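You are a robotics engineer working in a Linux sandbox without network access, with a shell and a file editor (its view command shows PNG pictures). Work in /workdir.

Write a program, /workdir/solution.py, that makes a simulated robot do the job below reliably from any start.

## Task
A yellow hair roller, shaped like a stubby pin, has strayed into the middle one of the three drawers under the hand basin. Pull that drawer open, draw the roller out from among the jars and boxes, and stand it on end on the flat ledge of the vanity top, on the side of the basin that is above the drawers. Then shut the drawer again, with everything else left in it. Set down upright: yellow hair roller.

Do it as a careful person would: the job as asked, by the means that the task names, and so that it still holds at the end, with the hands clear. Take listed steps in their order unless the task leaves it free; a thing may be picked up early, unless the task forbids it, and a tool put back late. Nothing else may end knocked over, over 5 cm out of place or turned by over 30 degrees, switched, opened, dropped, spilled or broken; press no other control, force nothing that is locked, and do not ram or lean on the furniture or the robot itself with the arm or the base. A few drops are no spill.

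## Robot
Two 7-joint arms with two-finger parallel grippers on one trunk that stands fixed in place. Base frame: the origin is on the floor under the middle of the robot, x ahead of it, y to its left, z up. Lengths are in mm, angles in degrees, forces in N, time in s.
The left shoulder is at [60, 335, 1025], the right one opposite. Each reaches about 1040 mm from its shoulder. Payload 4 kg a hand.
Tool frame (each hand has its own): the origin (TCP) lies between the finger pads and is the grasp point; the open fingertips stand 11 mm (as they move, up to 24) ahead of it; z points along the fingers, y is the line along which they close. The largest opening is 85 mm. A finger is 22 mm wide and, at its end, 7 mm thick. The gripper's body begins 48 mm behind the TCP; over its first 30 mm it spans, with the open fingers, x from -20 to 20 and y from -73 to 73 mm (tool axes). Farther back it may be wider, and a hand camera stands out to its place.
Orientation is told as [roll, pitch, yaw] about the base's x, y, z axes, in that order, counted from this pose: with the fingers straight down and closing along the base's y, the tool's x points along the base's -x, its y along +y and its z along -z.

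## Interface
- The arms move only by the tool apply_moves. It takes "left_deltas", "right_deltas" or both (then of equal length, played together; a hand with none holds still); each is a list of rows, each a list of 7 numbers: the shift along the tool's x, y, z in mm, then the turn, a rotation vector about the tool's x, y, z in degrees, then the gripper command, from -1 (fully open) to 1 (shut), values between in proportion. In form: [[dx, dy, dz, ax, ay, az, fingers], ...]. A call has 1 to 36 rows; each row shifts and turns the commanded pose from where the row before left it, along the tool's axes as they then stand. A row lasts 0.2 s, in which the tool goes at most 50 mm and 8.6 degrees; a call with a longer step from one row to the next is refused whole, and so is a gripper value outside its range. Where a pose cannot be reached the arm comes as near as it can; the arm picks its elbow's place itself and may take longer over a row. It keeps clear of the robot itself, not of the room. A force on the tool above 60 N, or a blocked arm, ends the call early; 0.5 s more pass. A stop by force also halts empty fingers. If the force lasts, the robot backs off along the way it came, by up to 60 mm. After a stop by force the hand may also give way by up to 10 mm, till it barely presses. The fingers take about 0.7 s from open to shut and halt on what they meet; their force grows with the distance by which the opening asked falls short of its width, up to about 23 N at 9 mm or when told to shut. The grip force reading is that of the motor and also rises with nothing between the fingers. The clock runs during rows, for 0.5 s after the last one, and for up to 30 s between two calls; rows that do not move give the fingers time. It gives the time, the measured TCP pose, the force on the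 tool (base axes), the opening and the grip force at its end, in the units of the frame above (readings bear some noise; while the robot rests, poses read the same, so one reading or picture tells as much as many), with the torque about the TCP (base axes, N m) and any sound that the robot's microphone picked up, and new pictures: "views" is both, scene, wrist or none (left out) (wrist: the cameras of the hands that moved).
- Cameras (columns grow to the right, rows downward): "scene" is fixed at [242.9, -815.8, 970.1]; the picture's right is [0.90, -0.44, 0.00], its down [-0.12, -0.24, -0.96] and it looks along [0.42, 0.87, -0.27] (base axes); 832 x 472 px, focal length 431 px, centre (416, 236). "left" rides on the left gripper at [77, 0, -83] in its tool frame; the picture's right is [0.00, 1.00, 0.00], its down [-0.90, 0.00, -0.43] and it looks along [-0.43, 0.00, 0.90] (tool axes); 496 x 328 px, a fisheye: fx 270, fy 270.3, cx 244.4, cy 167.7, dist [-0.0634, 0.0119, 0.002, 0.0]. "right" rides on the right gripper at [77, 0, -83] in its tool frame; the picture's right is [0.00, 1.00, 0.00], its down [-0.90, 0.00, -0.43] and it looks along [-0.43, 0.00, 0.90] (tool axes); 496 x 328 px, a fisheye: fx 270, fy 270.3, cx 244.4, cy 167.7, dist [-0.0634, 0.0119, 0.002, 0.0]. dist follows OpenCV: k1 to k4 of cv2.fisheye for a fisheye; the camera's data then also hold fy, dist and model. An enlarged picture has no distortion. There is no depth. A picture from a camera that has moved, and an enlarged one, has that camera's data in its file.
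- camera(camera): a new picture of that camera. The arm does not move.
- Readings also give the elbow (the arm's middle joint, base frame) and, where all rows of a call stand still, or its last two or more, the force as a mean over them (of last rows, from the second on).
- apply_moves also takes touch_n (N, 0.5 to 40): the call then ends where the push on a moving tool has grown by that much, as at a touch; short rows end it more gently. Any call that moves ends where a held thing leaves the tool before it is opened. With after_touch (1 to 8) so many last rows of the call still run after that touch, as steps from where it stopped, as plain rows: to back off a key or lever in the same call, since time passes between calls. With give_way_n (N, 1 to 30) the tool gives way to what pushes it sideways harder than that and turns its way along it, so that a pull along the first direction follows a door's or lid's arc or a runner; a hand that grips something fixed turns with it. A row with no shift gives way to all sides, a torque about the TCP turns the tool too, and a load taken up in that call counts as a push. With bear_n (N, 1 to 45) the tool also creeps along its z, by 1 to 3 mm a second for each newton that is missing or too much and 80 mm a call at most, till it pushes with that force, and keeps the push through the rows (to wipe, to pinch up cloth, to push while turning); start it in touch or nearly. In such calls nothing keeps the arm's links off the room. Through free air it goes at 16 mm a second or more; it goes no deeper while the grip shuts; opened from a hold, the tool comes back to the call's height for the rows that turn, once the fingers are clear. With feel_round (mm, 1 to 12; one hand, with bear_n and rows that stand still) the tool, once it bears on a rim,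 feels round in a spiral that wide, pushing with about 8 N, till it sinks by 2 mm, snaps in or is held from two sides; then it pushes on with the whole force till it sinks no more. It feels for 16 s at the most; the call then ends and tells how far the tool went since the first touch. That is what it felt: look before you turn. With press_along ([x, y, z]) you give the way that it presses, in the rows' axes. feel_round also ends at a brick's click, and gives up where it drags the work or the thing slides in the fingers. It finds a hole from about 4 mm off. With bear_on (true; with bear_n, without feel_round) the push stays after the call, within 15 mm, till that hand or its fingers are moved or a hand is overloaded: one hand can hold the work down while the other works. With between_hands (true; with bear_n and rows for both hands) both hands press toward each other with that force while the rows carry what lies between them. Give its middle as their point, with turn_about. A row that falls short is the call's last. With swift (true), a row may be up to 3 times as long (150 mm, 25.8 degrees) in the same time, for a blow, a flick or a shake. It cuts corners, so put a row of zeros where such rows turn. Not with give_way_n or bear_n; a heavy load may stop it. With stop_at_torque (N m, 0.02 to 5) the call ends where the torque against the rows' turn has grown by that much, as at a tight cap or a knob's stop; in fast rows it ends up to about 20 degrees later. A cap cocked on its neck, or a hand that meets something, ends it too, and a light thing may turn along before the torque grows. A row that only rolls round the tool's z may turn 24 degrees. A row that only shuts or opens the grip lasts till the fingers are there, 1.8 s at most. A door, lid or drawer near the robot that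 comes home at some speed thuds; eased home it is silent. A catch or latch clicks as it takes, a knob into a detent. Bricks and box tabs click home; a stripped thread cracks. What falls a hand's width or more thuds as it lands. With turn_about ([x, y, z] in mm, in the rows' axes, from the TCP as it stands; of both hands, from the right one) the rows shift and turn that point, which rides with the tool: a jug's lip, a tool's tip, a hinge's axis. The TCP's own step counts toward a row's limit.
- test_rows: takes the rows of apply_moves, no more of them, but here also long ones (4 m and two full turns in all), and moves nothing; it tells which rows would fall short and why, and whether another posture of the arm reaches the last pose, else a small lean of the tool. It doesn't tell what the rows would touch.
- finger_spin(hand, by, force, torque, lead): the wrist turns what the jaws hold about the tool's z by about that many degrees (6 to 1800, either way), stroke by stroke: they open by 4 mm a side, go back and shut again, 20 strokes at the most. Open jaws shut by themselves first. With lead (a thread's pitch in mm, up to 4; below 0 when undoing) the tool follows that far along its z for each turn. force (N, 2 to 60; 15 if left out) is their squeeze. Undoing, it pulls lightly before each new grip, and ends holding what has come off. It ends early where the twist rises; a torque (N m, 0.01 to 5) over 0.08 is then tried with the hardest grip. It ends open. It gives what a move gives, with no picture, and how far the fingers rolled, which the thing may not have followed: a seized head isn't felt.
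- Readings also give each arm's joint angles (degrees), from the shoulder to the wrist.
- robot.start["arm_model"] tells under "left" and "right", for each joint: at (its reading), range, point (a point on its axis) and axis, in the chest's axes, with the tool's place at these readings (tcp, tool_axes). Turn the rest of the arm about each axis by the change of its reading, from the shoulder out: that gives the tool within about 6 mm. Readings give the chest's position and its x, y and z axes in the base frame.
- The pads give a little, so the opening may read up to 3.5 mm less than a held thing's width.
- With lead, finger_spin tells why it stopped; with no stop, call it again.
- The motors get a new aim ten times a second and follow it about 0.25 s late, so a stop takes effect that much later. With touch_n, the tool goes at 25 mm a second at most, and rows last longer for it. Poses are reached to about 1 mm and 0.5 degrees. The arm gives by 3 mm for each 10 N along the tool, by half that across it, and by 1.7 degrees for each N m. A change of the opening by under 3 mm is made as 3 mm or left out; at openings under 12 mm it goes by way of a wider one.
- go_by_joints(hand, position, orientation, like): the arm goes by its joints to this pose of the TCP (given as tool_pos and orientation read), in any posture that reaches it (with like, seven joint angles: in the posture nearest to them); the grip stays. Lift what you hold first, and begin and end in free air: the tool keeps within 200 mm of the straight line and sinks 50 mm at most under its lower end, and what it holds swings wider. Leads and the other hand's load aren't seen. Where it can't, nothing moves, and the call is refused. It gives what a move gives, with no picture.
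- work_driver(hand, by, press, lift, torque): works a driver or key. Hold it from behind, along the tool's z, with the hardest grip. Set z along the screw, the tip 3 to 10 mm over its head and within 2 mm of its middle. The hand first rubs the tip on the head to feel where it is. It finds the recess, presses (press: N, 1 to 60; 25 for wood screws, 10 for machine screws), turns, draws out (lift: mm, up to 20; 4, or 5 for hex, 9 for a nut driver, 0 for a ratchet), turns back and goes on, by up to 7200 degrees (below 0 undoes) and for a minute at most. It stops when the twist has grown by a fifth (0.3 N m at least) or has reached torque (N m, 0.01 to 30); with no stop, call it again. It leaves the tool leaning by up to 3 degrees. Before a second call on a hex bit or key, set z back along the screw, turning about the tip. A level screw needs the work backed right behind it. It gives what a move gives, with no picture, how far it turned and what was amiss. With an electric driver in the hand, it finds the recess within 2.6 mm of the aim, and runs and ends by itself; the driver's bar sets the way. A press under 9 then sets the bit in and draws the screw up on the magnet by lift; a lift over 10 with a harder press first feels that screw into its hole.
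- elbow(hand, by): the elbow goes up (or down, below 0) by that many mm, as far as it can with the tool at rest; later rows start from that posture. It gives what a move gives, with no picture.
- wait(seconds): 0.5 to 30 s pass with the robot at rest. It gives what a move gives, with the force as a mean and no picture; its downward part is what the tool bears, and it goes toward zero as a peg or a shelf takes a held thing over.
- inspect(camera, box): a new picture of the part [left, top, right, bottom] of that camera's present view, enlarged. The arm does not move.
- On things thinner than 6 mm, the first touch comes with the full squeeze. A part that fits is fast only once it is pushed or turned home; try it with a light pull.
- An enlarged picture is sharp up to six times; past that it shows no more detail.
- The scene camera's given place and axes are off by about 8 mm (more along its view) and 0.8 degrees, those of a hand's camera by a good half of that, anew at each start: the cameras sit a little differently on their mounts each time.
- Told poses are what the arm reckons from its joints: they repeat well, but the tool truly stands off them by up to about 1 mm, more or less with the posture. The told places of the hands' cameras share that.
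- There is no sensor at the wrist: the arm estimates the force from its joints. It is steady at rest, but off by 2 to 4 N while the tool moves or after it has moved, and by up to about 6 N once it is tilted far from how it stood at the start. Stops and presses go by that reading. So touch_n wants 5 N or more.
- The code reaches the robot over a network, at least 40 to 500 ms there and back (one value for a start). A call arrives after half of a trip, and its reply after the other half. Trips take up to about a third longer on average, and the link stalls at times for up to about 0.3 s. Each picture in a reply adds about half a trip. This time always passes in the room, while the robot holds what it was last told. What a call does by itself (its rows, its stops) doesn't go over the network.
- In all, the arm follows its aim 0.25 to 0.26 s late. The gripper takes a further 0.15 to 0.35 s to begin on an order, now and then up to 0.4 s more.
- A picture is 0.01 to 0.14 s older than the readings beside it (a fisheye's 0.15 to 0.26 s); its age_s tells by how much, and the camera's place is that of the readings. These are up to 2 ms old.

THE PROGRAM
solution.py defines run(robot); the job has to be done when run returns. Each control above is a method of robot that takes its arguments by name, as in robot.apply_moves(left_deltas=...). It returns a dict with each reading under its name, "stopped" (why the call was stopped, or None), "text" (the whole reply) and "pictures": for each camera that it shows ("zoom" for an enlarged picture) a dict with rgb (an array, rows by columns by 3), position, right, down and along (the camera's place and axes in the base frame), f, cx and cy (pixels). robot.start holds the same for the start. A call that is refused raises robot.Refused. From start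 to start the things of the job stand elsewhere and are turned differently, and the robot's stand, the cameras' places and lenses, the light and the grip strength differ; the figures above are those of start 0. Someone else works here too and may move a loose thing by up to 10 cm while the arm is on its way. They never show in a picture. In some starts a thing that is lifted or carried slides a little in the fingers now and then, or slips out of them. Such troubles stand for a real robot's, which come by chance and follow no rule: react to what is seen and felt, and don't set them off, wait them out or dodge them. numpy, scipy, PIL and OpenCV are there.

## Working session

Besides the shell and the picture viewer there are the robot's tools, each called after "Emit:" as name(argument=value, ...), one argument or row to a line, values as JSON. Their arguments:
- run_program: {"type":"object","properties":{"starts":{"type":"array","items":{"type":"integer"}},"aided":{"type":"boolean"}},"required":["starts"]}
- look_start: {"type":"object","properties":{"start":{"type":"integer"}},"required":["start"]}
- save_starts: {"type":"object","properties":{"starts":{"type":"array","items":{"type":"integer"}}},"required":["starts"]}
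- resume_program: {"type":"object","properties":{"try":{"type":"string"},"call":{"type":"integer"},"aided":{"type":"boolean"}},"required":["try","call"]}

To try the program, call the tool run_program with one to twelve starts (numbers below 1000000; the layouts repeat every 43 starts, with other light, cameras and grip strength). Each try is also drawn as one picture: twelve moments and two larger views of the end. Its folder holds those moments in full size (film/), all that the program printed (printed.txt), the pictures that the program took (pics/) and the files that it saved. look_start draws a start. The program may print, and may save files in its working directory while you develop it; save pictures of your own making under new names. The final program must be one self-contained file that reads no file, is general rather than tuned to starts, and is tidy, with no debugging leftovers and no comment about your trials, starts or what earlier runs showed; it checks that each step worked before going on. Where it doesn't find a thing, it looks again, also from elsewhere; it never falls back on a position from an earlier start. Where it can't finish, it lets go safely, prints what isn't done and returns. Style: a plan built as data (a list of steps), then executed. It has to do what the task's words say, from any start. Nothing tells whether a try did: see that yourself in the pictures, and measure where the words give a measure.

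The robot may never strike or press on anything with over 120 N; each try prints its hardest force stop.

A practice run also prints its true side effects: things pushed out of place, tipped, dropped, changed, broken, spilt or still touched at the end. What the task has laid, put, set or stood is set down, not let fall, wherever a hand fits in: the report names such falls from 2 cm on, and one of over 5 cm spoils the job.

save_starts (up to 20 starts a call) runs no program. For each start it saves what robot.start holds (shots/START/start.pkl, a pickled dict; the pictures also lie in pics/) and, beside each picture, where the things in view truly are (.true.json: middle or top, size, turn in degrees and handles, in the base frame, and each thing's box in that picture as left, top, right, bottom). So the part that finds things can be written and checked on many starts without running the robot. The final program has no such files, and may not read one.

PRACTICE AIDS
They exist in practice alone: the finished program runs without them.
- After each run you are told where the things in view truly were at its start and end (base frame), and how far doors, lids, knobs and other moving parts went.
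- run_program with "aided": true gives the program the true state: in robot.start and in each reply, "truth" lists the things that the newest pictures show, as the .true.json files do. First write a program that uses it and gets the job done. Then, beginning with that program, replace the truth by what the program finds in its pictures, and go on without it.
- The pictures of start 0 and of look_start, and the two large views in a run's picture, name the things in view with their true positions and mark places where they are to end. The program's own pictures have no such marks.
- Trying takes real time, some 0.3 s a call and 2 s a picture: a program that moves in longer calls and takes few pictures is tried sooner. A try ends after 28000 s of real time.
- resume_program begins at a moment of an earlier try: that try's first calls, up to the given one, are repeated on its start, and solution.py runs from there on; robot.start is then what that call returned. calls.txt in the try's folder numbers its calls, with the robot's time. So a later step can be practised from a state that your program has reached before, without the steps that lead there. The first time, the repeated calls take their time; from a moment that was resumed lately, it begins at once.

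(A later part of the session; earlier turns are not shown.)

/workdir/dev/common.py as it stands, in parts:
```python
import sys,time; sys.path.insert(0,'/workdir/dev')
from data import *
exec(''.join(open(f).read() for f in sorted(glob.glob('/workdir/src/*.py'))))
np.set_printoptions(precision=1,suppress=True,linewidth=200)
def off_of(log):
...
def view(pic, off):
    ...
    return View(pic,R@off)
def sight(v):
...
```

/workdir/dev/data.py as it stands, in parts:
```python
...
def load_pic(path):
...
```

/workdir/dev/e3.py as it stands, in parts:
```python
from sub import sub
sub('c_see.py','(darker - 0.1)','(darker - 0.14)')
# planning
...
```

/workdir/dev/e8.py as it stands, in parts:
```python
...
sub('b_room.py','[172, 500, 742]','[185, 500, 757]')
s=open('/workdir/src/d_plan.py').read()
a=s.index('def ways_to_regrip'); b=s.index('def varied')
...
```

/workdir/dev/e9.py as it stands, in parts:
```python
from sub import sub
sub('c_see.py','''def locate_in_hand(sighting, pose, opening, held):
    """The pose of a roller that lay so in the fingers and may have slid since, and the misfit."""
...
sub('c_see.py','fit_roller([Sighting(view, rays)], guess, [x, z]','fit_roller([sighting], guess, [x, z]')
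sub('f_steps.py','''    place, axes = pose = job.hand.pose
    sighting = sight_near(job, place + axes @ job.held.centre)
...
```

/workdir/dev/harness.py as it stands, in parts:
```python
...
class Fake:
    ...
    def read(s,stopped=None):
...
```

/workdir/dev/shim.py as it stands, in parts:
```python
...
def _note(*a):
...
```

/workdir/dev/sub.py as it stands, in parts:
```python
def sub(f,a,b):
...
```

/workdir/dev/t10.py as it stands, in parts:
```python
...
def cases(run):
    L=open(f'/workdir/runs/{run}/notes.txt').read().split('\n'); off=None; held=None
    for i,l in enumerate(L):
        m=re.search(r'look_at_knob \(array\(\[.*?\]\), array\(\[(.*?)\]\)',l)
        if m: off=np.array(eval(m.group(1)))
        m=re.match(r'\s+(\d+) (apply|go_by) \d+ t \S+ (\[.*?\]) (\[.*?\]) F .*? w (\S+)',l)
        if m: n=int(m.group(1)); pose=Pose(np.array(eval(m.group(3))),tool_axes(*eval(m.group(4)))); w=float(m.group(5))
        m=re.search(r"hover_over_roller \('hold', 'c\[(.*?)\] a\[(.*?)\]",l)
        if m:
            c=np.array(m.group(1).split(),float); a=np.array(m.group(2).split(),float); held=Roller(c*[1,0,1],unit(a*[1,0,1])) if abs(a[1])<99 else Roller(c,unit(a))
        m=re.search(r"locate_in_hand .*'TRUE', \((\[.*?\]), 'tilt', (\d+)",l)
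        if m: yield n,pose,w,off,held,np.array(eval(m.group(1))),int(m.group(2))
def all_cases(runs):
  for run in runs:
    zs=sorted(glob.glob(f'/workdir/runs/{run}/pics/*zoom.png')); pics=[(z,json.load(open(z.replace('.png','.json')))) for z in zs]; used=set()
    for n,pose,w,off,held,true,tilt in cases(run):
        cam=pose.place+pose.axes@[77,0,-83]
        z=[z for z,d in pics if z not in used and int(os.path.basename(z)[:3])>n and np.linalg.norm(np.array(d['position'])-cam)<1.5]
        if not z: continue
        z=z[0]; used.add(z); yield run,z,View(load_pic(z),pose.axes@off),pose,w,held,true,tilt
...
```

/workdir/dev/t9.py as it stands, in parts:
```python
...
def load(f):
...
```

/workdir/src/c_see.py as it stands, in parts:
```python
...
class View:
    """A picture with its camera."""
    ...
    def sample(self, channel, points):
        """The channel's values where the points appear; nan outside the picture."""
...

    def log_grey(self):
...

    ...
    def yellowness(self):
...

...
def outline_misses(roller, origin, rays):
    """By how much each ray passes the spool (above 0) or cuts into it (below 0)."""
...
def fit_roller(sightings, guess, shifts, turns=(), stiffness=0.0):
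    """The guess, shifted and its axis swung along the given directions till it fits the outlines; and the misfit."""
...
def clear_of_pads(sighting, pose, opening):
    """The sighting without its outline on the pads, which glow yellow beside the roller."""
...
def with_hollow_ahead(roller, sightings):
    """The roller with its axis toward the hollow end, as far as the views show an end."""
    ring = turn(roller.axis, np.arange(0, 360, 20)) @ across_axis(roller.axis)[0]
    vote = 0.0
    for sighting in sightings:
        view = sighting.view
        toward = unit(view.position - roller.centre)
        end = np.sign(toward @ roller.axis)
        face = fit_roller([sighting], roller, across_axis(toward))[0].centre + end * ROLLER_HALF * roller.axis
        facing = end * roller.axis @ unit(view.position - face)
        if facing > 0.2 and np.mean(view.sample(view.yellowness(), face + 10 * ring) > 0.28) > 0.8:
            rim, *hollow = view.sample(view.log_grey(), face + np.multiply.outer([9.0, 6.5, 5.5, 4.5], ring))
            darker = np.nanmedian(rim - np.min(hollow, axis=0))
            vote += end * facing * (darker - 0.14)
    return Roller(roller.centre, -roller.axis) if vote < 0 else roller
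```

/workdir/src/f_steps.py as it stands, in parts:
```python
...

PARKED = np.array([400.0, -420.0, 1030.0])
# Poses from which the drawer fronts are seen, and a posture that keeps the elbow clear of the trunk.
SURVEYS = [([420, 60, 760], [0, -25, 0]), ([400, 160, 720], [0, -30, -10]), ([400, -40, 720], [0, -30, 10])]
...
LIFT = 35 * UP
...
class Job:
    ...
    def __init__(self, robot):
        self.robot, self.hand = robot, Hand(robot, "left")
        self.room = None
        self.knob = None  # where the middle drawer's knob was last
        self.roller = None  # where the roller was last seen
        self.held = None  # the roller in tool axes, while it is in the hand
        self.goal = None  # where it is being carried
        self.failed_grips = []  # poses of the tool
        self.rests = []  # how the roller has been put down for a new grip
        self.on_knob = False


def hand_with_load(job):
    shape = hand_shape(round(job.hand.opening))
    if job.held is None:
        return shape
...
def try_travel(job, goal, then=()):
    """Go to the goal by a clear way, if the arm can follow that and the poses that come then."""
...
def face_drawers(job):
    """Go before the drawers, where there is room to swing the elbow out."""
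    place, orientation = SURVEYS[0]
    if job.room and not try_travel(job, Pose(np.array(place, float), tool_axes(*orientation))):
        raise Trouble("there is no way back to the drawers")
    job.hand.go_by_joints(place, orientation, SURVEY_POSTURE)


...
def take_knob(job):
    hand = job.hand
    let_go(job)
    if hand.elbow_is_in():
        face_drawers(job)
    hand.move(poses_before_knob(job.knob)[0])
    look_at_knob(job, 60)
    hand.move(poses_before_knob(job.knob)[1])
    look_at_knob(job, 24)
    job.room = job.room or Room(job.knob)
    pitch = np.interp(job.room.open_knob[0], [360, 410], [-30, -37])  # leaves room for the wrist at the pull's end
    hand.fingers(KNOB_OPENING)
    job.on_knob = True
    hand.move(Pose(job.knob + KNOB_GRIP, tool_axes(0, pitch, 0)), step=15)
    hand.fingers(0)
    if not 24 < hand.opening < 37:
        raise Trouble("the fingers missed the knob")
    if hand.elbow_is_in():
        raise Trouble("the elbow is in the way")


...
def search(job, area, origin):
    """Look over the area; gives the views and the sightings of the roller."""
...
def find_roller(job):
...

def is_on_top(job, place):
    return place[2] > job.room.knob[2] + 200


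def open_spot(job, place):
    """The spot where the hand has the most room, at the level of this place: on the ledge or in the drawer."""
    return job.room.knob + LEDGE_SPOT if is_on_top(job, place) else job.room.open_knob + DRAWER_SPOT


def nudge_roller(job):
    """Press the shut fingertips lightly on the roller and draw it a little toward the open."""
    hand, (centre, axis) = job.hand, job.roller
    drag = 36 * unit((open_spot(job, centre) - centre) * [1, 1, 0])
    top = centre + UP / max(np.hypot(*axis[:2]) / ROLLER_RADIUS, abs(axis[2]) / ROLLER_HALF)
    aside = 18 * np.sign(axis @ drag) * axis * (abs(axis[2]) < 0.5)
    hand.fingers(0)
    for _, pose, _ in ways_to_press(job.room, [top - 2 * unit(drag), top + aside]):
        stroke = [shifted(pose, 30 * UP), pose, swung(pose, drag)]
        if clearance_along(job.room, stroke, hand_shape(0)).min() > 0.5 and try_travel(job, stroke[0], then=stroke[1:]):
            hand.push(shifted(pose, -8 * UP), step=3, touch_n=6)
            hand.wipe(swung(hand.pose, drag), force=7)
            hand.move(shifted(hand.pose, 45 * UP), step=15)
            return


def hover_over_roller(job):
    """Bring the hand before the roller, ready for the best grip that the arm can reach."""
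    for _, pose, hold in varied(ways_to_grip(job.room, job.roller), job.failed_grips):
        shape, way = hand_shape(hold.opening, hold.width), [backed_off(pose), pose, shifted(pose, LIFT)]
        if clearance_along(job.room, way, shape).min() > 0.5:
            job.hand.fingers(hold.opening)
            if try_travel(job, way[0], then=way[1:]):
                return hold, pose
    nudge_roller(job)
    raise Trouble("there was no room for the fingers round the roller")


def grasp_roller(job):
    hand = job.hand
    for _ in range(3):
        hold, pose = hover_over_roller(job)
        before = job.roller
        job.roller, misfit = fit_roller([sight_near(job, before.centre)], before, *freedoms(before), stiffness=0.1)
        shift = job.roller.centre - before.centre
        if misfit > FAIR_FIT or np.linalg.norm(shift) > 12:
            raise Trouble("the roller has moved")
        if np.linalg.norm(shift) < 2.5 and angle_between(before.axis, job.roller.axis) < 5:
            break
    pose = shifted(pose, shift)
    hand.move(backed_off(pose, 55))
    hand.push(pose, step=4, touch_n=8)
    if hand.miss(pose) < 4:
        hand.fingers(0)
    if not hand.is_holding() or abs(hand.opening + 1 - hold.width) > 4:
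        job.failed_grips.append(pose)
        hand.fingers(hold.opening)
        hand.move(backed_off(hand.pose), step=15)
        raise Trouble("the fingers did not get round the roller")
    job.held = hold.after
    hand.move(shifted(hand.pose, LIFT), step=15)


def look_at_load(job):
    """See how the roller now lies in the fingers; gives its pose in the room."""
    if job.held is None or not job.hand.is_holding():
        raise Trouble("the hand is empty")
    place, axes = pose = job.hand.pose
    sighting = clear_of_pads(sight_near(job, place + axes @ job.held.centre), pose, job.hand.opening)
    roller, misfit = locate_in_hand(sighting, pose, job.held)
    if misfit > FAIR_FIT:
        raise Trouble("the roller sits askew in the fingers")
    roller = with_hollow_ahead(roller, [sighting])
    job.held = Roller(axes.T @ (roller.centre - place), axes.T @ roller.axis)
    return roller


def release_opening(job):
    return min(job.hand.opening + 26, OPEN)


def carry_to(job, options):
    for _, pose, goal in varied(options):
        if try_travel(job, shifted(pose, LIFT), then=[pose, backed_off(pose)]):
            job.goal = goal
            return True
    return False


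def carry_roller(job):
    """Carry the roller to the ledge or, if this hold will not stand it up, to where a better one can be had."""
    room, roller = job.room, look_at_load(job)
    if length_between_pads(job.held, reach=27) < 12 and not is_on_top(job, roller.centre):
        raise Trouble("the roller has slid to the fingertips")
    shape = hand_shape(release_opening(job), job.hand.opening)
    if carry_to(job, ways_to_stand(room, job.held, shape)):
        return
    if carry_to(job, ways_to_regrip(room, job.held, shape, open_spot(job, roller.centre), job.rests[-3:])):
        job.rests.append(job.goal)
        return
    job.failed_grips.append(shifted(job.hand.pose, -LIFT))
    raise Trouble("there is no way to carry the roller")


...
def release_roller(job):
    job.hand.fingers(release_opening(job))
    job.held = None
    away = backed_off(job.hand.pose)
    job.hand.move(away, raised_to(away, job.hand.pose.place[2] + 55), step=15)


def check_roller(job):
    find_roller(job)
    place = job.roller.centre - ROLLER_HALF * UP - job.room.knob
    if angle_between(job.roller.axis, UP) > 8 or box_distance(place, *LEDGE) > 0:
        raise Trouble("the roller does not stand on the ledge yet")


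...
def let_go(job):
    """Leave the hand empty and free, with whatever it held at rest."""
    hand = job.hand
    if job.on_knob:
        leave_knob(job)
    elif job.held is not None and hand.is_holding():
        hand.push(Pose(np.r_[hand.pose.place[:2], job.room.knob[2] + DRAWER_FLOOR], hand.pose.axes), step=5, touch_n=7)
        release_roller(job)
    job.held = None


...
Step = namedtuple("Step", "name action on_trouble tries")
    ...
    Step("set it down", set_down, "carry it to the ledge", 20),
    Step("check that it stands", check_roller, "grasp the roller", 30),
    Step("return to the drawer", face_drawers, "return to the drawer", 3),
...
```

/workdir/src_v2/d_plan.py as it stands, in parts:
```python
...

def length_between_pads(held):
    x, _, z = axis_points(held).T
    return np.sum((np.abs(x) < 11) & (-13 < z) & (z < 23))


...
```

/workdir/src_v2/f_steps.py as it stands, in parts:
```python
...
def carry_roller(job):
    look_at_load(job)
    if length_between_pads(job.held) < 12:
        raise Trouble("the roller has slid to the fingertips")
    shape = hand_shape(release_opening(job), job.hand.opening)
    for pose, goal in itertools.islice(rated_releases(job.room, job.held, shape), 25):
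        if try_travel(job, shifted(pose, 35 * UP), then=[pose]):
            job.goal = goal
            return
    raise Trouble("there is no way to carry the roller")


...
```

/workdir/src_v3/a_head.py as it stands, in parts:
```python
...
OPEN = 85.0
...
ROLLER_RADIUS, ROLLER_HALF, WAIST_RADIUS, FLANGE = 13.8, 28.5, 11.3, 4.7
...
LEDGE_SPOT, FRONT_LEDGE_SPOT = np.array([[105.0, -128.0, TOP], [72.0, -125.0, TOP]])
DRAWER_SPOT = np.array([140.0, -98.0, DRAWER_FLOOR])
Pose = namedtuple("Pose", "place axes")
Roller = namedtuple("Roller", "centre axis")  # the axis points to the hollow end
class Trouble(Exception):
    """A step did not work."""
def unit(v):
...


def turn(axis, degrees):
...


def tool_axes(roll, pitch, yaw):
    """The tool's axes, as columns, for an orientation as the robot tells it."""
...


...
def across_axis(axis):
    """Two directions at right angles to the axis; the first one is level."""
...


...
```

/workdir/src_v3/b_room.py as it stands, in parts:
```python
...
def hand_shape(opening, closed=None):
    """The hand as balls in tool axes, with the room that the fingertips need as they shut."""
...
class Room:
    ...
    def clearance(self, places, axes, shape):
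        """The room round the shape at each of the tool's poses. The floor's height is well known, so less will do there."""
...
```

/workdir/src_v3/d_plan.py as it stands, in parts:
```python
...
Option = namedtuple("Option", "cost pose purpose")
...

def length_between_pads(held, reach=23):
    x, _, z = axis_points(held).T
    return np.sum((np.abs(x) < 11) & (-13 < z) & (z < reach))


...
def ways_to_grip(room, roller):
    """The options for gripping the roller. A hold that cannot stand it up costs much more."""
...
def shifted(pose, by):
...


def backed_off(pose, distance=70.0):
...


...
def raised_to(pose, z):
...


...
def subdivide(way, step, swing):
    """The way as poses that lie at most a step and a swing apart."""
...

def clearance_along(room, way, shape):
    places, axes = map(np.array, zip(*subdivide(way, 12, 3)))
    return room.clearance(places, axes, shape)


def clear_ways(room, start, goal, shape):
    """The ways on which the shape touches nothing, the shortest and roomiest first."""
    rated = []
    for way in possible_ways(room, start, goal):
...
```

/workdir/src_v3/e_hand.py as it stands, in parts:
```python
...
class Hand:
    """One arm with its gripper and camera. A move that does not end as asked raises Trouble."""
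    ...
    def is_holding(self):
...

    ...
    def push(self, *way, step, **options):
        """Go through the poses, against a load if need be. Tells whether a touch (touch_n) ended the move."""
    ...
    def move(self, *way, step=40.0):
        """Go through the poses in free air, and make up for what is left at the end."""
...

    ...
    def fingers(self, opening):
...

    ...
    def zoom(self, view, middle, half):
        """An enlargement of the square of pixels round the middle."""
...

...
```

```bash
cd /workdir/dev && python3 t10.py 022_start0 022_start1 022_start2 022_start3 2>&1 | cut -c1-150; cat > t11.py <<'E'
from t10 import *
def darker(roller,sighting,refit):
    view=sighting.view; ring = turn(roller.axis, np.arange(0, 360, 20)) @ across_axis(roller.axis)[0]
    toward = unit(view.position - roller.centre); end = np.sign(toward @ roller.axis)
    face = (fit_roller([sighting], roller, across_axis(toward))[0] if refit else roller).centre + end * ROLLER_HALF * roller.axis
    facing = end * roller.axis @ unit(view.position - face)
    rim, *hollow = view.sample(view.log_grey(), face + np.multiply.outer([9.0, 6.5, 5.5, 4.5], ring))
    g=np.linspace(-16,16,80); a=across_axis(roller.axis); pts=face+g[:,None,None]*a[0]+g[None,:,None]*a[1]
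    im=np.stack([np.nan_to_num(view.sample(view.rgb[...,c],pts)) for c in range(3)],-1)
    return facing,np.nanmedian(rim - np.min(hollow, axis=0)),np.mean(view.sample(view.yellowness(), face + 10 * ring) > 0.28),im
items=[]
for run in sys.argv[1:]:
    zs=sorted(glob.glob(f'/workdir/runs/{run}/pics/*zoom.png')); L=open(f'/workdir/runs/{run}/notes.txt').read()
    off=np.array(eval(re.search(r'look_at_knob \(array\(\[.*?\]\), array\(\[(.*?)\]\)',L).group(1)))
    rollers=[Roller(np.array(c.split(),float),unit(np.array(a.split(),float))) for c,a in re.findall(r"(?:locate_roller|look_at_load) \('c\[(.*?)\] a\[(.*?)\]",L)]
    for z in zs:
        d=load_pic(z); base=[f for f in sorted(glob.glob(f'/workdir/runs/{run}/pics/*left.json')) if os.path.basename(f)<os.path.basename(z)][-1]
        b=json.load(open(base)); R=np.array([b['right'],b['down'],b['along']]).T@np.array([[0,1,0],[-0.9026,0,-0.4305],[-0.4305,0,0.9026]])
        v=View(d,R@off)
        try: s=sight(v)
        except Exception: continue
        e=[np.median(np.abs(outline_misses(r,v.position,s.rays))) for r in rollers]
        if min(e)>2.5: continue
        r=rollers[int(np.argmin(e))]
        inhand=np.linalg.norm(v.position-r.centre)<155
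        if inhand:
            tcp=np.array(b['position'])-R@[77,0,-83]; s=clear_of_pads(s,Pose(tcp,R),27)
        r2,m=fit_roller([s],r,across_axis(unit(v.position-r.centre)))
        if m>0.45: continue
        f,dk,yl,im=darker(r,s,True)
        if f>0.2 and yl>0.8: items.append((dk,f,inhand,im))
items.sort(key=lambda t:t[0]); print(len(items)); print(np.round([i[0] for i in items],2).tolist())
sel=[i for i in items if 0.0<i[0]<0.32]; sel=sel[::max(1,len(sel)//56+1)] if len(sel)>56 else sel
ims=[]
for dk,f,ih,im in sel:
    im=np.clip(im*(200/max(np.percentile(im[...,0],90),1)),0,255).astype(np.uint8).copy(); cv2.putText(im,'%.2f %.1f%s'%(dk,f,'h'*int(ih)),(1,10),0,0.35,(255,0,0),1); ims.append(im)
ims+=[ims[0]*0]*(-len(ims)%14)
Image.fromarray(np.vstack([np.hstack(ims[i:i+14]) for i in range(0,len(ims),14)])).save('out.png')
E
python3 t11.py 022_start0 022_start1 022_start2 022_start3 021_start22 018_start14 018_start16 018_start19
```

```text
022_start1 388 held [-15.2   0.   14.9] [96.6 -0.  25.8] err [-0.5  0.9 -0.1] tilt 84/90 misfit 0.36  37
174
[-0.009999999776482582, -0.009999999776482582, -0.0, 0.0, 0.0, 0.0, 0.0, 0.0, 0.0, 0.009999999776482582, 0.009999999776482582, 0.009999999776482582, 0.009999999776482582, 0.009999999776482582, 0.009999999776482582, 0.009999999776482582, 0.009999999776482582, 0.009999999776482582, 0.009999999776482582, 0.019999999552965164, 0.019999999552965164, 0.019999999552965164, 0.019999999552965164, 0.019999999552965164, 0.019999999552965164, 0.019999999552965164, 0.019999999552965164, 0.019999999552965164, 0.029999999329447746, 0.029999999329447746, 0.029999999329447746, 0.029999999329447746, 0.029999999329447746, 0.029999999329447746, 0.029999999329447746, 0.03999999910593033, 0.03999999910593033, 0.05000000074505806, 0.05000000074505806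, 0.1599999964237213, 0.18000000715255737, 0.20000000298023224, 0.23000000417232513, 0.23999999463558197, 0.25999999046325684, 0.2800000011920929, 0.2800000011920929, 0.30000001192092896, 0.30000001192092896, 0.3199999928474426, 0.33000001311302185, 0.3400000035762787, 0.36000001430511475, 0.3799999952316284, 0.4000000059604645, 0.4000000059604645, 0.41999998688697815, 0.4399999976158142, 0.4399999976158142, 0.44999998807907104, 0.49000000953674316, 0.5, 0.5600000023841858, 0.5699999928474426, 0.5699999928474426, 0.5699999928474426, 0.5799999833106995, 0.5799999833106995, 0.5899999737739563, 0.6000000238418579, 0.6100000143051147, 0.6100000143051147, 0.6100000143051147, 0.6200000047683716, 0.6200000047683716, 0.6299999952316284, 0.6299999952316284, 0.6299999952316284, 0.6299999952316284, 0.6399999856948853, 0.6399999856948853, 0.6399999856948853, 0.6499999761581421, 0.6499999761581421, 0.6600000262260437, 0.6600000262260437, 0.6600000262260437, 0.6700000166893005, 0.6700000166893005, 0.6700000166893005, 0.6800000071525574, 0.6800000071525574, 0.6800000071525574, 0.6800000071525574, 0.6899999976158142, 0.6899999976158142, 0.6899999976158142, 0.699999988079071, 0.699999988079071, 0.699999988079071, 0.699999988079071, 0.699999988079071, 0.7099999785423279, 0.7099999785423279, 0.7099999785423279, 0.7099999785423279, 0.7200000286102295, 0.7200000286102295, 0.7400000095367432, 0.7400000095367432, 0.75, 0.7599999904632568, 0.7699999809265137, 0.7799999713897705, 0.7799999713897705, 0.7799999713897705, 0.7799999713897705, 0.7900000214576721, 0.800000011920929, 0.8100000023841858, 0.8100000023841858, 0.8100000023841858, 0.8100000023841858, 0.8100000023841858, 0.8100000023841858, 0.8100000023841858, 0.8299999833106995, 0.8299999833106995, 0.8399999737739563, 0.8399999737739563, 0.8500000238418579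, 0.8500000238418579, 0.8600000143051147, 0.8600000143051147, 0.8700000047683716, 0.8899999856948853, 0.8899999856948853, 0.8999999761581421, 0.8999999761581421, 0.8999999761581421, 0.9100000262260437, 0.9100000262260437, 0.9200000166893005, 0.9200000166893005, 0.9300000071525574, 0.9300000071525574, 0.9300000071525574, 0.9399999976158142, 0.9399999976158142, 0.9399999976158142, 0.949999988079071, 0.949999988079071, 0.9599999785423279, 0.9599999785423279, 0.9599999785423279, 0.9599999785423279, 0.9900000095367432, 1.0, 1.0099999904632568, 1.0199999809265137, 1.0299999713897705, 1.0299999713897705, 1.0399999618530273, 1.0399999618530273, 1.0399999618530273, 1.0499999523162842, 1.0499999523162842, 1.0499999523162842, 1.0800000429153442, 1.0800000429153442, 1.090000033378601, 1.090000033378601, 1.100000023841858, 1.1299999952316284]
```

View /workdir/dev/out.png

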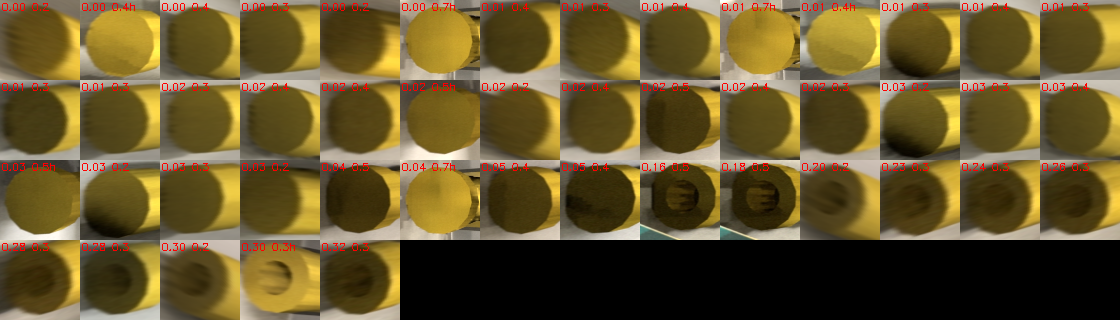

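```bash
cd /workdir/dev && cat > e10.py <<'E'
from sub import sub
sub('c_see.py','(darker - 0.14)','(darker - 0.1)')
sub('d_plan.py','''def clearance_along(room, way, shape):
    places, axes = map(np.array, zip(*subdivide(way, 12, 3)))
    return room.clearance(places, axes, shape)
''','''def clearance_along(room, way, shape):
    places, axes = map(np.array, zip(*subdivide(way, 12, 3)))
    return room.clearance(places, axes, shape)


def is_clear(room, way, shape):
    return clearance_along(room, way, shape).min() > 0.5
''')
sub('f_steps.py','if clearance_along(job.room, stroke, hand_shape(0)).min() > 0.5 and try_travel','if is_clear(job.room, stroke, hand_shape(0)) and try_travel')
sub('f_steps.py','''    for _, pose, hold in varied(ways_to_grip(job.room, job.roller), job.failed_grips):
        shape, way = hand_shape(hold.opening, hold.width), [backed_off(pose), pose, shifted(pose, LIFT)]
        if clearance_along(job.room, way, shape).min() > 0.5:
            job.hand.fingers(hold.opening)
            if try_travel(job, way[0], then=way[1:]):
                return hold, pose
''','''    grips = (Option(cost, pose, hold) for cost, pose, hold in ways_to_grip(job.room, job.roller)
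             if is_clear(job.room, [backed_off(pose), pose, shifted(pose, LIFT)], hand_shape(hold.opening)))
    for _, pose, hold in varied(grips, job.failed_grips):
        job.hand.fingers(hold.opening)
        if try_travel(job, backed_off(pose), then=[pose, shifted(pose, LIFT)]):
            return hold, pose
''')
sub('f_steps.py','''def carry_to(job, options):
    for _, pose, goal in varied(options):
        if try_travel(job, shifted(pose, LIFT), then=[pose, backed_off(pose)]):''','''def carry_to(job, options):
    shape = hand_shape(release_opening(job))
    for _, pose, goal in varied(o for o in options if is_clear(job.room, [o.pose, shifted(o.pose, 2 * LIFT)], shape)):
        if try_travel(job, shifted(pose, LIFT), then=[pose, shifted(pose, 2 * LIFT)]):''')
sub('f_steps.py','''    away = backed_off(job.hand.pose)
    job.hand.move(away, raised_to(away, job.hand.pose.place[2] + 55), step=15)
''','''    job.hand.move(shifted(job.hand.pose, 2 * LIFT), step=15)
''')
sub('f_steps.py','return min(job.hand.opening + 26, OPEN)','return min(round(job.hand.opening) + 22, OPEN)')
sub('f_steps.py','''    place, orientation = SURVEYS[0]
    if job.room and not try_travel(job, Pose(np.array(place, float), tool_axes(*orientation))):
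        raise Trouble("there is no way back to the drawers")
''','''    (place, orientation), now = SURVEYS[0], job.hand.pose
    free_air = [Pose(np.array(place, float), tool_axes(*orientation)), Pose(ALOFT, tool_axes(*orientation)), Pose(ALOFT, now.axes)]
    if job.room and not any(try_travel(job, pose) for pose in free_air):
        raise Trouble("there is no way back to the drawers")
''')
sub('f_steps.py','PARKED = np.array([400.0, -420.0, 1030.0])','PARKED, ALOFT = np.array([[400.0, -420.0, 1030.0], [570.0, 20.0, 980.0]])')
sub('f_steps.py','''def check_roller(job):
    find_roller(job)
''','''def check_roller(job):
''')
sub('f_steps.py','''    Step("check that it stands"''','''    Step("look at it again", find_roller, "look at it again", 12),
    Step("check that it stands"''')
sub('f_steps.py','''    job.held = hold.after
    hand.move(shifted(hand.pose, LIFT), step=15)
''','''    job.held = hold.after
    hand.move(shifted(hand.pose, LIFT), step=15)
    look_at_load(job)
    if length_between_pads(job.held, reach=23) < 12:
        raise Trouble("the roller hangs at the fingertips")
    job.failed_grips.pop()
''')
sub('f_steps.py','''    hand.move(backed_off(pose, 55))
''','''    job.failed_grips.append(pose)  # till it has proved good
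    hand.move(backed_off(pose, 55))
''')
sub('f_steps.py','''        job.failed_grips.append(pose)
        hand.fingers(hold.opening)''','''        hand.fingers(hold.opening)''')
sub('f_steps.py','''    room, roller = job.room, look_at_load(job)
    if length_between_pads(job.held, reach=27) < 12 and not is_on_top(job, roller.centre):
        raise Trouble("the roller has slid to the fingertips")
''','''    room = job.room
    if not job.is_loaded():
        raise Trouble("the hand is empty")
''')
sub('f_steps.py','open_spot(job, roller.centre), job.rests','open_spot(job, job.hand.pose.place), job.rests')
sub('f_steps.py','''    if job.held is None or not job.hand.is_holding():
        raise Trouble("the hand is empty")
    place, axes = pose''','''    if not job.is_loaded():
        raise Trouble("the hand is empty")
    place, axes = pose''')
sub('f_steps.py','''        self.on_knob = False

''','''        self.on_knob = False

    def is_loaded(self):
        return self.held is not None and self.hand.is_holding()

''')
sub('f_steps.py','elif job.held is not None and hand.is_holding():','elif job.is_loaded():')
sub('f_steps.py','length_between_pads(job.held, reach=23)','length_between_pads(job.held)')
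sub('d_plan.py','def length_between_pads(held, reach=23):','def length_between_pads(held):')
sub('d_plan.py','(z < reach)','(z < 23)')
sub('f_steps.py','''def is_on_top(job, place):
    return place[2] > job.room.knob[2] + 200


''','')
sub('f_steps.py','''    return job.room.knob + LEDGE_SPOT if is_on_top(job, place) else job.room.open_knob + DRAWER_SPOT''','''    room = job.room
    return room.knob + LEDGE_SPOT if place[2] > room.knob[2] + 200 else room.open_knob + DRAWER_SPOT''')
E
python3 e10.py; cat > drops.py <<'E'


# ======== development: after the first long carries, go back over the drawer and drop the roller
import random as _random
_DROPS = [NDROPS]; _RANGE = RANGE
_move = Hand.move
def _dropping_move(hand, *way, step=40.0):
    start = hand.pose
    _move(hand, *way, step=step)
    if step == 28 and way[-1].place[2] > 780 and start.place[2] < 600 and _DROPS[0] > 0:
        _DROPS[0] -= 1
        poses = subdivide([start, *way], 28, 7)[::-1]
        rnd = _random.Random(int(hand.reading['clock'] * 10))
        ok = [i for i, p in enumerate(poses) if _RANGE[0] < p.place[2] < _RANGE[1] and i > 0]
        hand.push(*poses[1:rnd.choice(ok) + 1], step=30)
        _note('DROP at', hand.pose.place)
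        hand.fingers(hand.opening + 7); hand.fingers(0)
        raise Trouble('dropped on purpose')
Hand.move = _dropping_move
E
cat > brief.sh <<'E'
#!/bin/bash
# brief.sh run... : the notes without plain moves
for r in "$@"; do echo "== $r"; grep -v -E '^STEP|look_at_knob|find_contents|look_at_load| test |   fit |carry_to \(False, 0|locate_in_hand \(.misfit 0.[0-3]|dropped on purpose|does not stand on the ledge yet|nudge_roller' /workdir/runs/$r/notes.txt | awk '!/ apply | go_by / || /reach|leant|limit|blocked/' | sed "s/array//g; s/'//g; s/cpu.*//; s/, tilt,/ t/; s/, yaw,/ y/; s/F \[[^]]*\]//; s/(left hand): //; s/; the comm.*//; s/\.[0-9]\b//g; s/  */ /g; s/hover_over_roller (hold,/hold/; s/locate_roller (c\[[^]]*\]/loc/; s/, TRUE.* t \([0-9]*\) y.*/ t\1/; s/carry_to (True, [0-9]*, (/to /; s/misfit //; s/there was no room.*/NUDGE/; s/, lean, (\([^)]*\))/ \1/" | cut -c1-${W:-150}; done
E
cd ..; ./builddrop.sh 4 440 800
```

```text
1220 solution.py
```

Emit:
run_program(
  starts=[6,11,15,17],
  aided=true,
)

```text
start 6: the program ran to its end; ended at 448 s after 285 calls; force stops 0; side effects: yellow hair roller was dropped, not set down; picture: runs/023_start6/film.png
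truly, at the start (base frame, mm): vanity second drawer middle [863.0, 107.0, 344.0], slid to 0.0 (shut 0.0, open 288.0); vanity top top [931.0, -23.0, 780.0], turned -90.0 degrees
truly, at the end (base frame, mm): vanity second drawer middle [863.0, 107.0, 344.0], slid to 0.0 (shut 0.0, open 288.0); yellow hair roller middle [809.0, -22.0, 808.0], turned 113.0 degrees; vanity top top [931.0, -23.0, 780.0], turned -90.0 degrees; vanity top drawer middle [852.0, 107.0, 541.0], slid to 0.0 (shut 0.0, open 288.0); rose soap middle [914.0, 207.0, 510.0], turned -89.0 degrees; vanity door middle [732.0, 459.0, 372.0], turned to 0.0 degrees (shut 0.0, open 92.0)
truly, parts that move: vanity second drawer slides from 0 (shut) to 288 (open) mm: 0 at the start, 0 to 288 on the way, 0 at the end; vanity top drawer slides from 0 (shut) to 288 (open) mm: 0 at the start, 0 to 0 on the way, 0 at the end; vanity door turns from 0 (shut) to 92 (open) degrees: 0 at the start, 0 to 0 on the way, 0 at the end; vanity lowest drawer slides from 0 (shut) to 288 (open) mm: 0 at the start, 0 to 0 on the way, 0 at the end; basin mixer lever turns from 0 (shut) to 26 (open) degrees: -0 at the start, -0 to -0 on the way, -0 at the end
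Could not carry it to the ledge: dropped on purpose.
Could not carry it to the ledge: dropped on purpose.
Could not carry it to the ledge: stopped in row 4 (left hand): the held thing left the tool; the commanded pose is now the measured one.
Could not carry it to the ledge: dropped on purpose.
Could not carry it to the ledge: stopped in row 11 (left hand): the held thing left the tool; the commanded pose is now the measured one.
Could not carry it to the ledge: dropped on purpose.
Could not look at it again: it found no way there; nothing moved.
The roller stands on the ledge and the drawer is shut.

start 11: the program ran to its end; ended at 453 s after 286 calls; force stops 0; side effects: yellow hair roller was dropped, not set down; picture: runs/023_start11/film.png
truly, at the start (base frame, mm): vanity second drawer middle [863.0, 107.0, 344.0], slid to 0.0 (shut 0.0, open 288.0); vanity top top [931.0, -23.0, 780.0], turned -90.0 degrees
truly, at the end (base frame, mm): vanity second drawer middle [863.0, 107.0, 344.0], slid to 0.0 (shut 0.0, open 288.0); yellow hair roller middle [770.0, -20.0, 808.0], turned 65.0 degrees; vanity top top [931.0, -23.0, 780.0], turned -90.0 degrees; vanity top drawer middle [852.0, 107.0, 541.0], slid to 0.0 (shut 0.0, open 288.0); vanity door middle [732.0, 459.0, 372.0], turned to 0.0 degrees (shut 0.0, open 92.0)
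truly, parts that move: vanity second drawer slides from 0 (shut) to 288 (open) mm: 0 at the start, 0 to 288 on the way, 0 at the end; vanity top drawer slides from 0 (shut) to 288 (open) mm: 0 at the start, 0 to 0 on the way, 0 at the end; vanity door turns from 0 (shut) to 92 (open) degrees: 0 at the start, 0 to 0 on the way, 0 at the end; vanity lowest drawer slides from 0 (shut) to 288 (open) mm: 0 at the start, 0 to 0 on the way, 0 at the end; basin mixer lever turns from 0 (shut) to 26 (open) degrees: -0 at the start, -0 to -0 on the way, -0 at the end
Could not carry it to the ledge: stopped in row 21 (left hand): the held thing left the tool; the commanded pose is now the measured one.
Could not carry it to the ledge: dropped on purpose.
Could not carry it to the ledge: dropped on purpose.
Could not check that it stands: the roller does not stand on the ledge yet.
Could not carry it to the ledge: dropped on purpose.
Could not carry it to the ledge: stopped in row 4 (left hand): the held thing left the tool; the commanded pose is now the measured one.
Could not grasp the roller: stopped in row 3 (left hand): the held thing left the tool; the commanded pose is now the measured one.
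Could not find the roller: stopped in row 1 (left hand): the held thing left the tool; the commanded pose is now the measured one.
The roller stands on the ledge and the drawer is shut.

start 15: the program ran to its end; ended at 976 s after 549 calls; force stops 0; side effects: yellow hair roller was dropped, not set down; picture: runs/023_start15/film.png
truly, at the start (base frame, mm): vanity second drawer middle [913.0, 57.0, 344.0], slid to 0.0 (shut 0.0, open 288.0); vanity top top [981.0, -73.0, 780.0], turned -90.0 degrees
truly, at the end (base frame, mm): vanity second drawer middle [913.0, 57.0, 344.0], slid to 0.0 (shut 0.0, open 288.0); yellow hair roller middle [818.0, -68.0, 808.0], turned -71.0 degrees; vanity top top [981.0, -73.0, 780.0], turned -90.0 degrees; vanity top drawer middle [902.0, 57.0, 541.0], slid to 0.0 (shut 0.0, open 288.0); vanity door middle [782.0, 409.0, 372.0], turned to 0.0 degrees (shut 0.0, open 92.0)
truly, parts that move: vanity second drawer slides from 0 (shut) to 288 (open) mm: 0 at the start, 0 to 288 on the way, 0 at the end; vanity top drawer slides from 0 (shut) to 288 (open) mm: 0 at the start, 0 to 0 on the way, 0 at the end; vanity door turns from 0 (shut) to 92 (open) degrees: 0 at the start, 0 to 0 on the way, 0 at the end; vanity lowest drawer slides from 0 (shut) to 288 (open) mm: 0 at the start, 0 to 0 on the way, 0 at the end; basin mixer lever turns from 0 (shut) to 26 (open) degrees: -0 at the start, -0 to -0 on the way, -0 at the end
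Could not carry it to the ledge: dropped on purpose.
Could not grasp the roller: there was no room for the fingers round the roller.
Could not carry it to the ledge: dropped on purpose.
Could not carry it to the ledge: dropped on purpose.
Could not carry it to the ledge: dropped on purpose.
Could not grasp the roller: stopped in row 3 (left hand): the held thing left the tool; the commanded pose is now the measured one.
Could not check that it stands: the roller does not stand on the ledge yet.
Could not carry it to the ledge: stopped in row 14 (left hand): the held thing left the tool; the commanded pose is now the measured one.
Could not grasp the roller: stopped in row 3 (left hand): the held thing left the tool; the commanded pose is now the measured one.
Could not carry it to the ledge: stopped in row 11 (left hand): the held thing left the tool; the commanded pose is now the measured one.
Could not grasp the roller: there was no room for the fingers round the roller.
Could not grasp the roller: there was no room for the fingers round the roller.
Could not grasp the roller: there was no room for the fingers round the roller.
Could not check that it stands: the roller does not stand on the ledge yet.
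Could not grasp the roller: the roller hangs at the fingertips.
Could not carry it to the ledge: stopped in row 22 (left hand): the held thing left the tool; the commanded pose is now the measured one.
Could not check that it stands: the roller does not stand on the ledge yet.
Could not set it down: the roller sits askew in the fingers.
The roller stands on the ledge and the drawer is shut.

start 17: the program ran to its end; ended at 433 s after 255 calls; force stops 0; side effects: yellow hair roller was dropped, not set down; picture: runs/023_start17/film.png
truly, at the start (base frame, mm): vanity second drawer middle [813.0, 7.0, 344.0], slid to 0.0 (shut 0.0, open 288.0); vanity top top [881.0, -123.0, 780.0], turned -90.0 degrees
truly, at the end (base frame, mm): vanity second drawer middle [813.0, 7.0, 344.0], slid to 0.0 (shut 0.0, open 288.0); yellow hair roller middle [754.0, -121.0, 808.0], turned -165.0 degrees; vanity top top [881.0, -123.0, 780.0], turned -90.0 degrees; vanity top drawer middle [802.0, 7.0, 541.0], slid to 0.0 (shut 0.0, open 288.0); vanity door middle [682.0, 359.0, 372.0], turned to 0.0 degrees (shut 0.0, open 92.0)
truly, parts that move: vanity second drawer slides from 0 (shut) to 288 (open) mm: 0 at the start, 0 to 288 on the way, 0 at the end; vanity top drawer slides from 0 (shut) to 288 (open) mm: 0 at the start, 0 to 0 on the way, 0 at the end; vanity door turns from 0 (shut) to 92 (open) degrees: 0 at the start, 0 to 0 on the way, 0 at the end; vanity lowest drawer slides from 0 (shut) to 288 (open) mm: 0 at the start, 0 to 0 on the way, 0 at the end; basin mixer lever turns from 0 (shut) to 26 (open) degrees: -0 at the start, -0 to -0 on the way, -0 at the end
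Could not carry it to the ledge: dropped on purpose.
Could not grasp the roller: there was no room for the fingers round the roller.
Could not carry it to the ledge: dropped on purpose.
Could not grasp the roller: the fingers did not get round the roller.
Could not carry it to the ledge: dropped on purpose.
Could not carry it to the ledge: dropped on purpose.
The roller stands on the ledge and the drawer is shut.
```

```bash
cd /workdir && dev/brief.sh 023_start6 023_start11 023_start15
```

```text
== 023_start6
 loc a[ 0 0 100], rel, [132, -137, -52], 0.22, 3 t0
 hold c[-1 0. 20] a[ 71 0 -71], open 48 cost 6, clear, ([4])) 
DROP at [551 8 780]
 loc a[-55 83 0], rel, [123, -72, -67], 0.36, 3 t90
 hold c[-5 2 17] a[-90 37 -24], open 62 cost 23, clear, ([4.])) 
DROP at [536 33 493]
 loc a[-22 98 0], rel, [125, -80, -67], 0.30, 3 t90
 hold c[ 5 -1 17] a[ 95 -19 -25], open 56 cost 15, clear, ([13])) 
FAILED carry it to the ledge : stopped in row 4 the held thing left the tool
 loc a[ -6 100 0], rel, [156, -77, -67], 0.33, 3 t90
 hold c[-1 0. 19] a[ 97 0 -26], open 48 cost 6, clear, ([8])) 
DROP at [563 36 467]
 loc a[ 1 100 0], rel, [154, -80, -67], 0.38, 3 t90
 hold c[-1 0. 19] a[ 97 0 -26], open 48 cost 6, clear, ([10])) 
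 hold c[-1 0. 19] a[ 97 0 -26], open 48 cost 6, clear, ([9])) 
FAILED carry it to the ledge : stopped in row 11 the held thing left the tool
 loc a[ 1 100 0], rel, [208, -104, -67], 0.28, 3 t90
 hold c[-1 0. 19] a[ 97 0 -26], open 48 cost 6, clear, ([8])) 
DROP at [596 10 519]
 loc a[ 5 100 0], rel, [223, -108, -67], 0.32, 3 t90
 hold c[-1 0. 19] a[ 97 0 -26], open 48 cost 6, clear, ([8])) 
 to c[805 -22. 808] a[ 0 0 100] [ 0., -74., 0.], head 180)) 
FAILED look at it again : it found no way there; nothing moved
 loc a[ 0 0 100], rel, [398, -127, 438], 0.19, 2 t0
== 023_start11
 loc a[ 0 0 100], rel, [128, -101, -52], 0.22, 3 t0
 hold c[-1. 0. 13] a[ 50 0 -87], open 48 cost 1, clear, ([14])) 
FAILED carry it to the ledge : stopped in row 21 the held thing left the tool
 loc a[ 0 -60 80], rel, [142, -123, -53], 0.28, 3 t36
 hold c[-1 0. 15] a[ 93 0 -37], open 48 cost 5, clear, ([13])) 
DROP at [553. -7 444]
 loc a[ 0 -63 78], rel, [142, -123, -52], 0.23, 3 t39
 hold c[-1 0. 15] a[ 93 0 -37], open 48 cost 5, clear, ([13])) 
DROP at [550 8 631]
 loc a[ 7 -100 0], rel, [150, -118, -67], 0.31, 3 t90
 hold c[ 5 0. 22. ] a[87 0 50], open 48 cost 8, clear, ([13])) 
 to c[551 9 303] a[ 0 -100 0] [-30., -0., 0.], head 90)) 
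 loc a[ 0 -100 0], rel, [142, -98, -67], 0.31, 3 t90
 hold c[16 0. 14] a[-97 0 26], open 48 cost 11, clear, ([10])) 
DROP at [551 9 631]
 loc a[72 69 0], rel, [161, -88, -67], 0.32, 3 t90
 hold c[-2. 0. 19.] a[100 0 0], open 48 cost 6, clear, ([5])) 
FAILED carry it to the ledge : stopped in row 4 the held thing left the tool
 loc a[68 73 0], rel, [160, -88, -67], 0.31, 3 t90
 hold c[-2. 0. 19.] a[100 0 0], open 48 cost 6, clear, ([5])) 
FAILED grasp the roller : stopped in row 3 the held thing left the tool
FAILED find the roller : stopped in row 1 the held thing left the tool
 loc a[71 70 0], rel, [179, -105, -67], 0.33, 3 t90
 hold c[-2. 0. 19.] a[100 0 0], open 36 cost 9, clear, ([9])) 
 to c[771 -17 808] a[ 0 0 100] [ 12., -89., 0.], head 7)) 
 locate_in_hand (0.48, c[774. -19 847] a[ -2 0 100] t0
 loc a[ 0 0 100], rel, [359, -126, 438], 0.19, 2 t0
== 023_start15
 loc a[ 0 0 100], rel, [116, -119, -52], 0.26, 3 t0
 hold c[-6. 0. 20.] a[ 60 0 -80], open 48 cost 4, clear, ([4])) 
DROP at [599 -42. 626]
 loc a[73 69 0], rel, [186, -80, -67], 0.36, 3 t90
FAILED grasp the roller : NUDGE
 loc a[75 66 0], rel, [167, -95, -67], 0.36, 3 t90
 hold c[ 6. 0. 19.] a[100 0 0], open 36 cost 11, clear, ([4])) 
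DROP at [599 -40 591]
 loc a[82 57 0], rel, [164, -106, -67], 0.37, 3 t90
 hold c[-2. 0. 19.] a[100 0 0], open 36 cost 9, clear, ([5])) 
DROP at [600 -40 576]
 loc a[84 55 0], rel, [149, -104, -67], 0.36, 3 t90
 hold c[-2. 0. 19.] a[100 0 0], open 36 cost 9, clear, ([4])) 
DROP at [600 -40 683]
 loc a[89 46 0], rel, [158, -106, -67], 0.38, 3 t90
 hold c[-2. -0 19. ] a[98 19 0], open 42 cost 17, clear, ([5.])) 
 hold c[-2. -0 19. ] a[98 19 0], open 42 cost 17, clear, ([5])) 
FAILED grasp the roller : stopped in row 3 the held thing left the tool
 loc a[80 60 0], rel, [158, -106, -67], 0.35, 3 t90
 hold c[ 0. 0. 19.] a[ 0 -100 0], open 77 cost 7, clear, ([5])) 
 to c[599 -40 303] a[87 50 0] [-20., -11., 0.], head 120)) 
 loc a[86 51 0], rel, [142, -97, -67], 0.36, 3 t90
 hold c[ 6. 0. 19.] a[100 0 0], open 36 cost 11, clear, ([1])) 
FAILED carry it to the ledge : stopped in row 14 the held thing left the tool
 loc a[95 32 0], rel, [121, -87, -67], 0.39, 3 t90
 hold c[-2. 0. 19.] a[100 0 0], open 48 cost 6, clear, ([3])) 
FAILED grasp the roller : stopped in row 3 the held thing left the tool
 loc a[95 32 0], rel, [123, -86, -67], 0.40, 3 t90
 hold c[-17. 0. 19.] a[100 0 0], open 36 cost 14, clear, ([2])) 
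FAILED carry it to the ledge : stopped in row 11 the held thing left the tool
 loc a[100 2 0], rel, [151, -134, -67], 0.46, 3 t90
FAILED grasp the roller : NUDGE
 loc a[100 3 0], rel, [150, -126, -67], 0.46, 3 t90
FAILED grasp the roller : NUDGE
 loc a[100 3 0], rel, [149, -117, -67], 0.47, 3 t90
FAILED grasp the roller : NUDGE
 loc a[100 4 0], rel, [139, -106, -67], 0.34, 3 t90
 hold c[ 0. 0. 19.] a[ 0 -100 0], open 77 cost 7, clear, ([17.])) 
 to c[599 -40 303] a[100 0 0] [-30., -0., 0.], head 90)) 
 loc a[100 0 0], rel, [143, -96, -67], 0.35, 3 t90
 hold c[ 0. 0. 19.] a[ 0 -100 0], open 77 cost 7, clear, ([15])) 
FAILED grasp the roller : the roller hangs at the fingertips
 loc a[100 1 0], rel, [142, -95, -67], 0.36, 3 t90
 hold c[ 0. 0. 19.] a[ 0 100 0], open 77 cost 7, clear, ([17])) 
 hold c[ 0. 0. 19.] a[ 0 100 0], open 77 cost 7, clear, ([20])) 
FAILED carry it to the ledge : stopped in row 22 the held thing left the tool
 loc a[ -8 -100 0], rel, [121, -117, -67], 0.32, 3 t90
 hold c[ 5 0. 22. ] a[87 0 50], open 48 cost 8, clear, ([6])) 
 to c[599 -40 303] a[ 0 -100 0] [-31., -7., 0.], head 88)) 
 loc a[ 0 -100 0], rel, [142, -97, -67], 0.34, 3 t90
 hold c[16 0. 14] a[-97 0 26], open 48 cost 11, clear, ([8])) 
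 hold c[16 0. 14] a[-97 0 26], open 48 cost 11, clear, ([8])) 
 to c[819 -67 808] a[ 0 0 100] [ 28., -101., 0.], head 15)) 
 locate_in_hand (0.58, c[821 -65 845] a[ 0 0 100] t0
FAILED set it down : the roller sits askew in the fingers
 to c[819 -67 808] a[ 0 0 100] [ -0., -105., 0.], head 0)) 
 locate_in_hand (0.45, c[819 -68 843] a[ 1 0 100] t0
 loc a[ 0 0 100], rel, [359, -125, 438], 0.27, 2 t0
```

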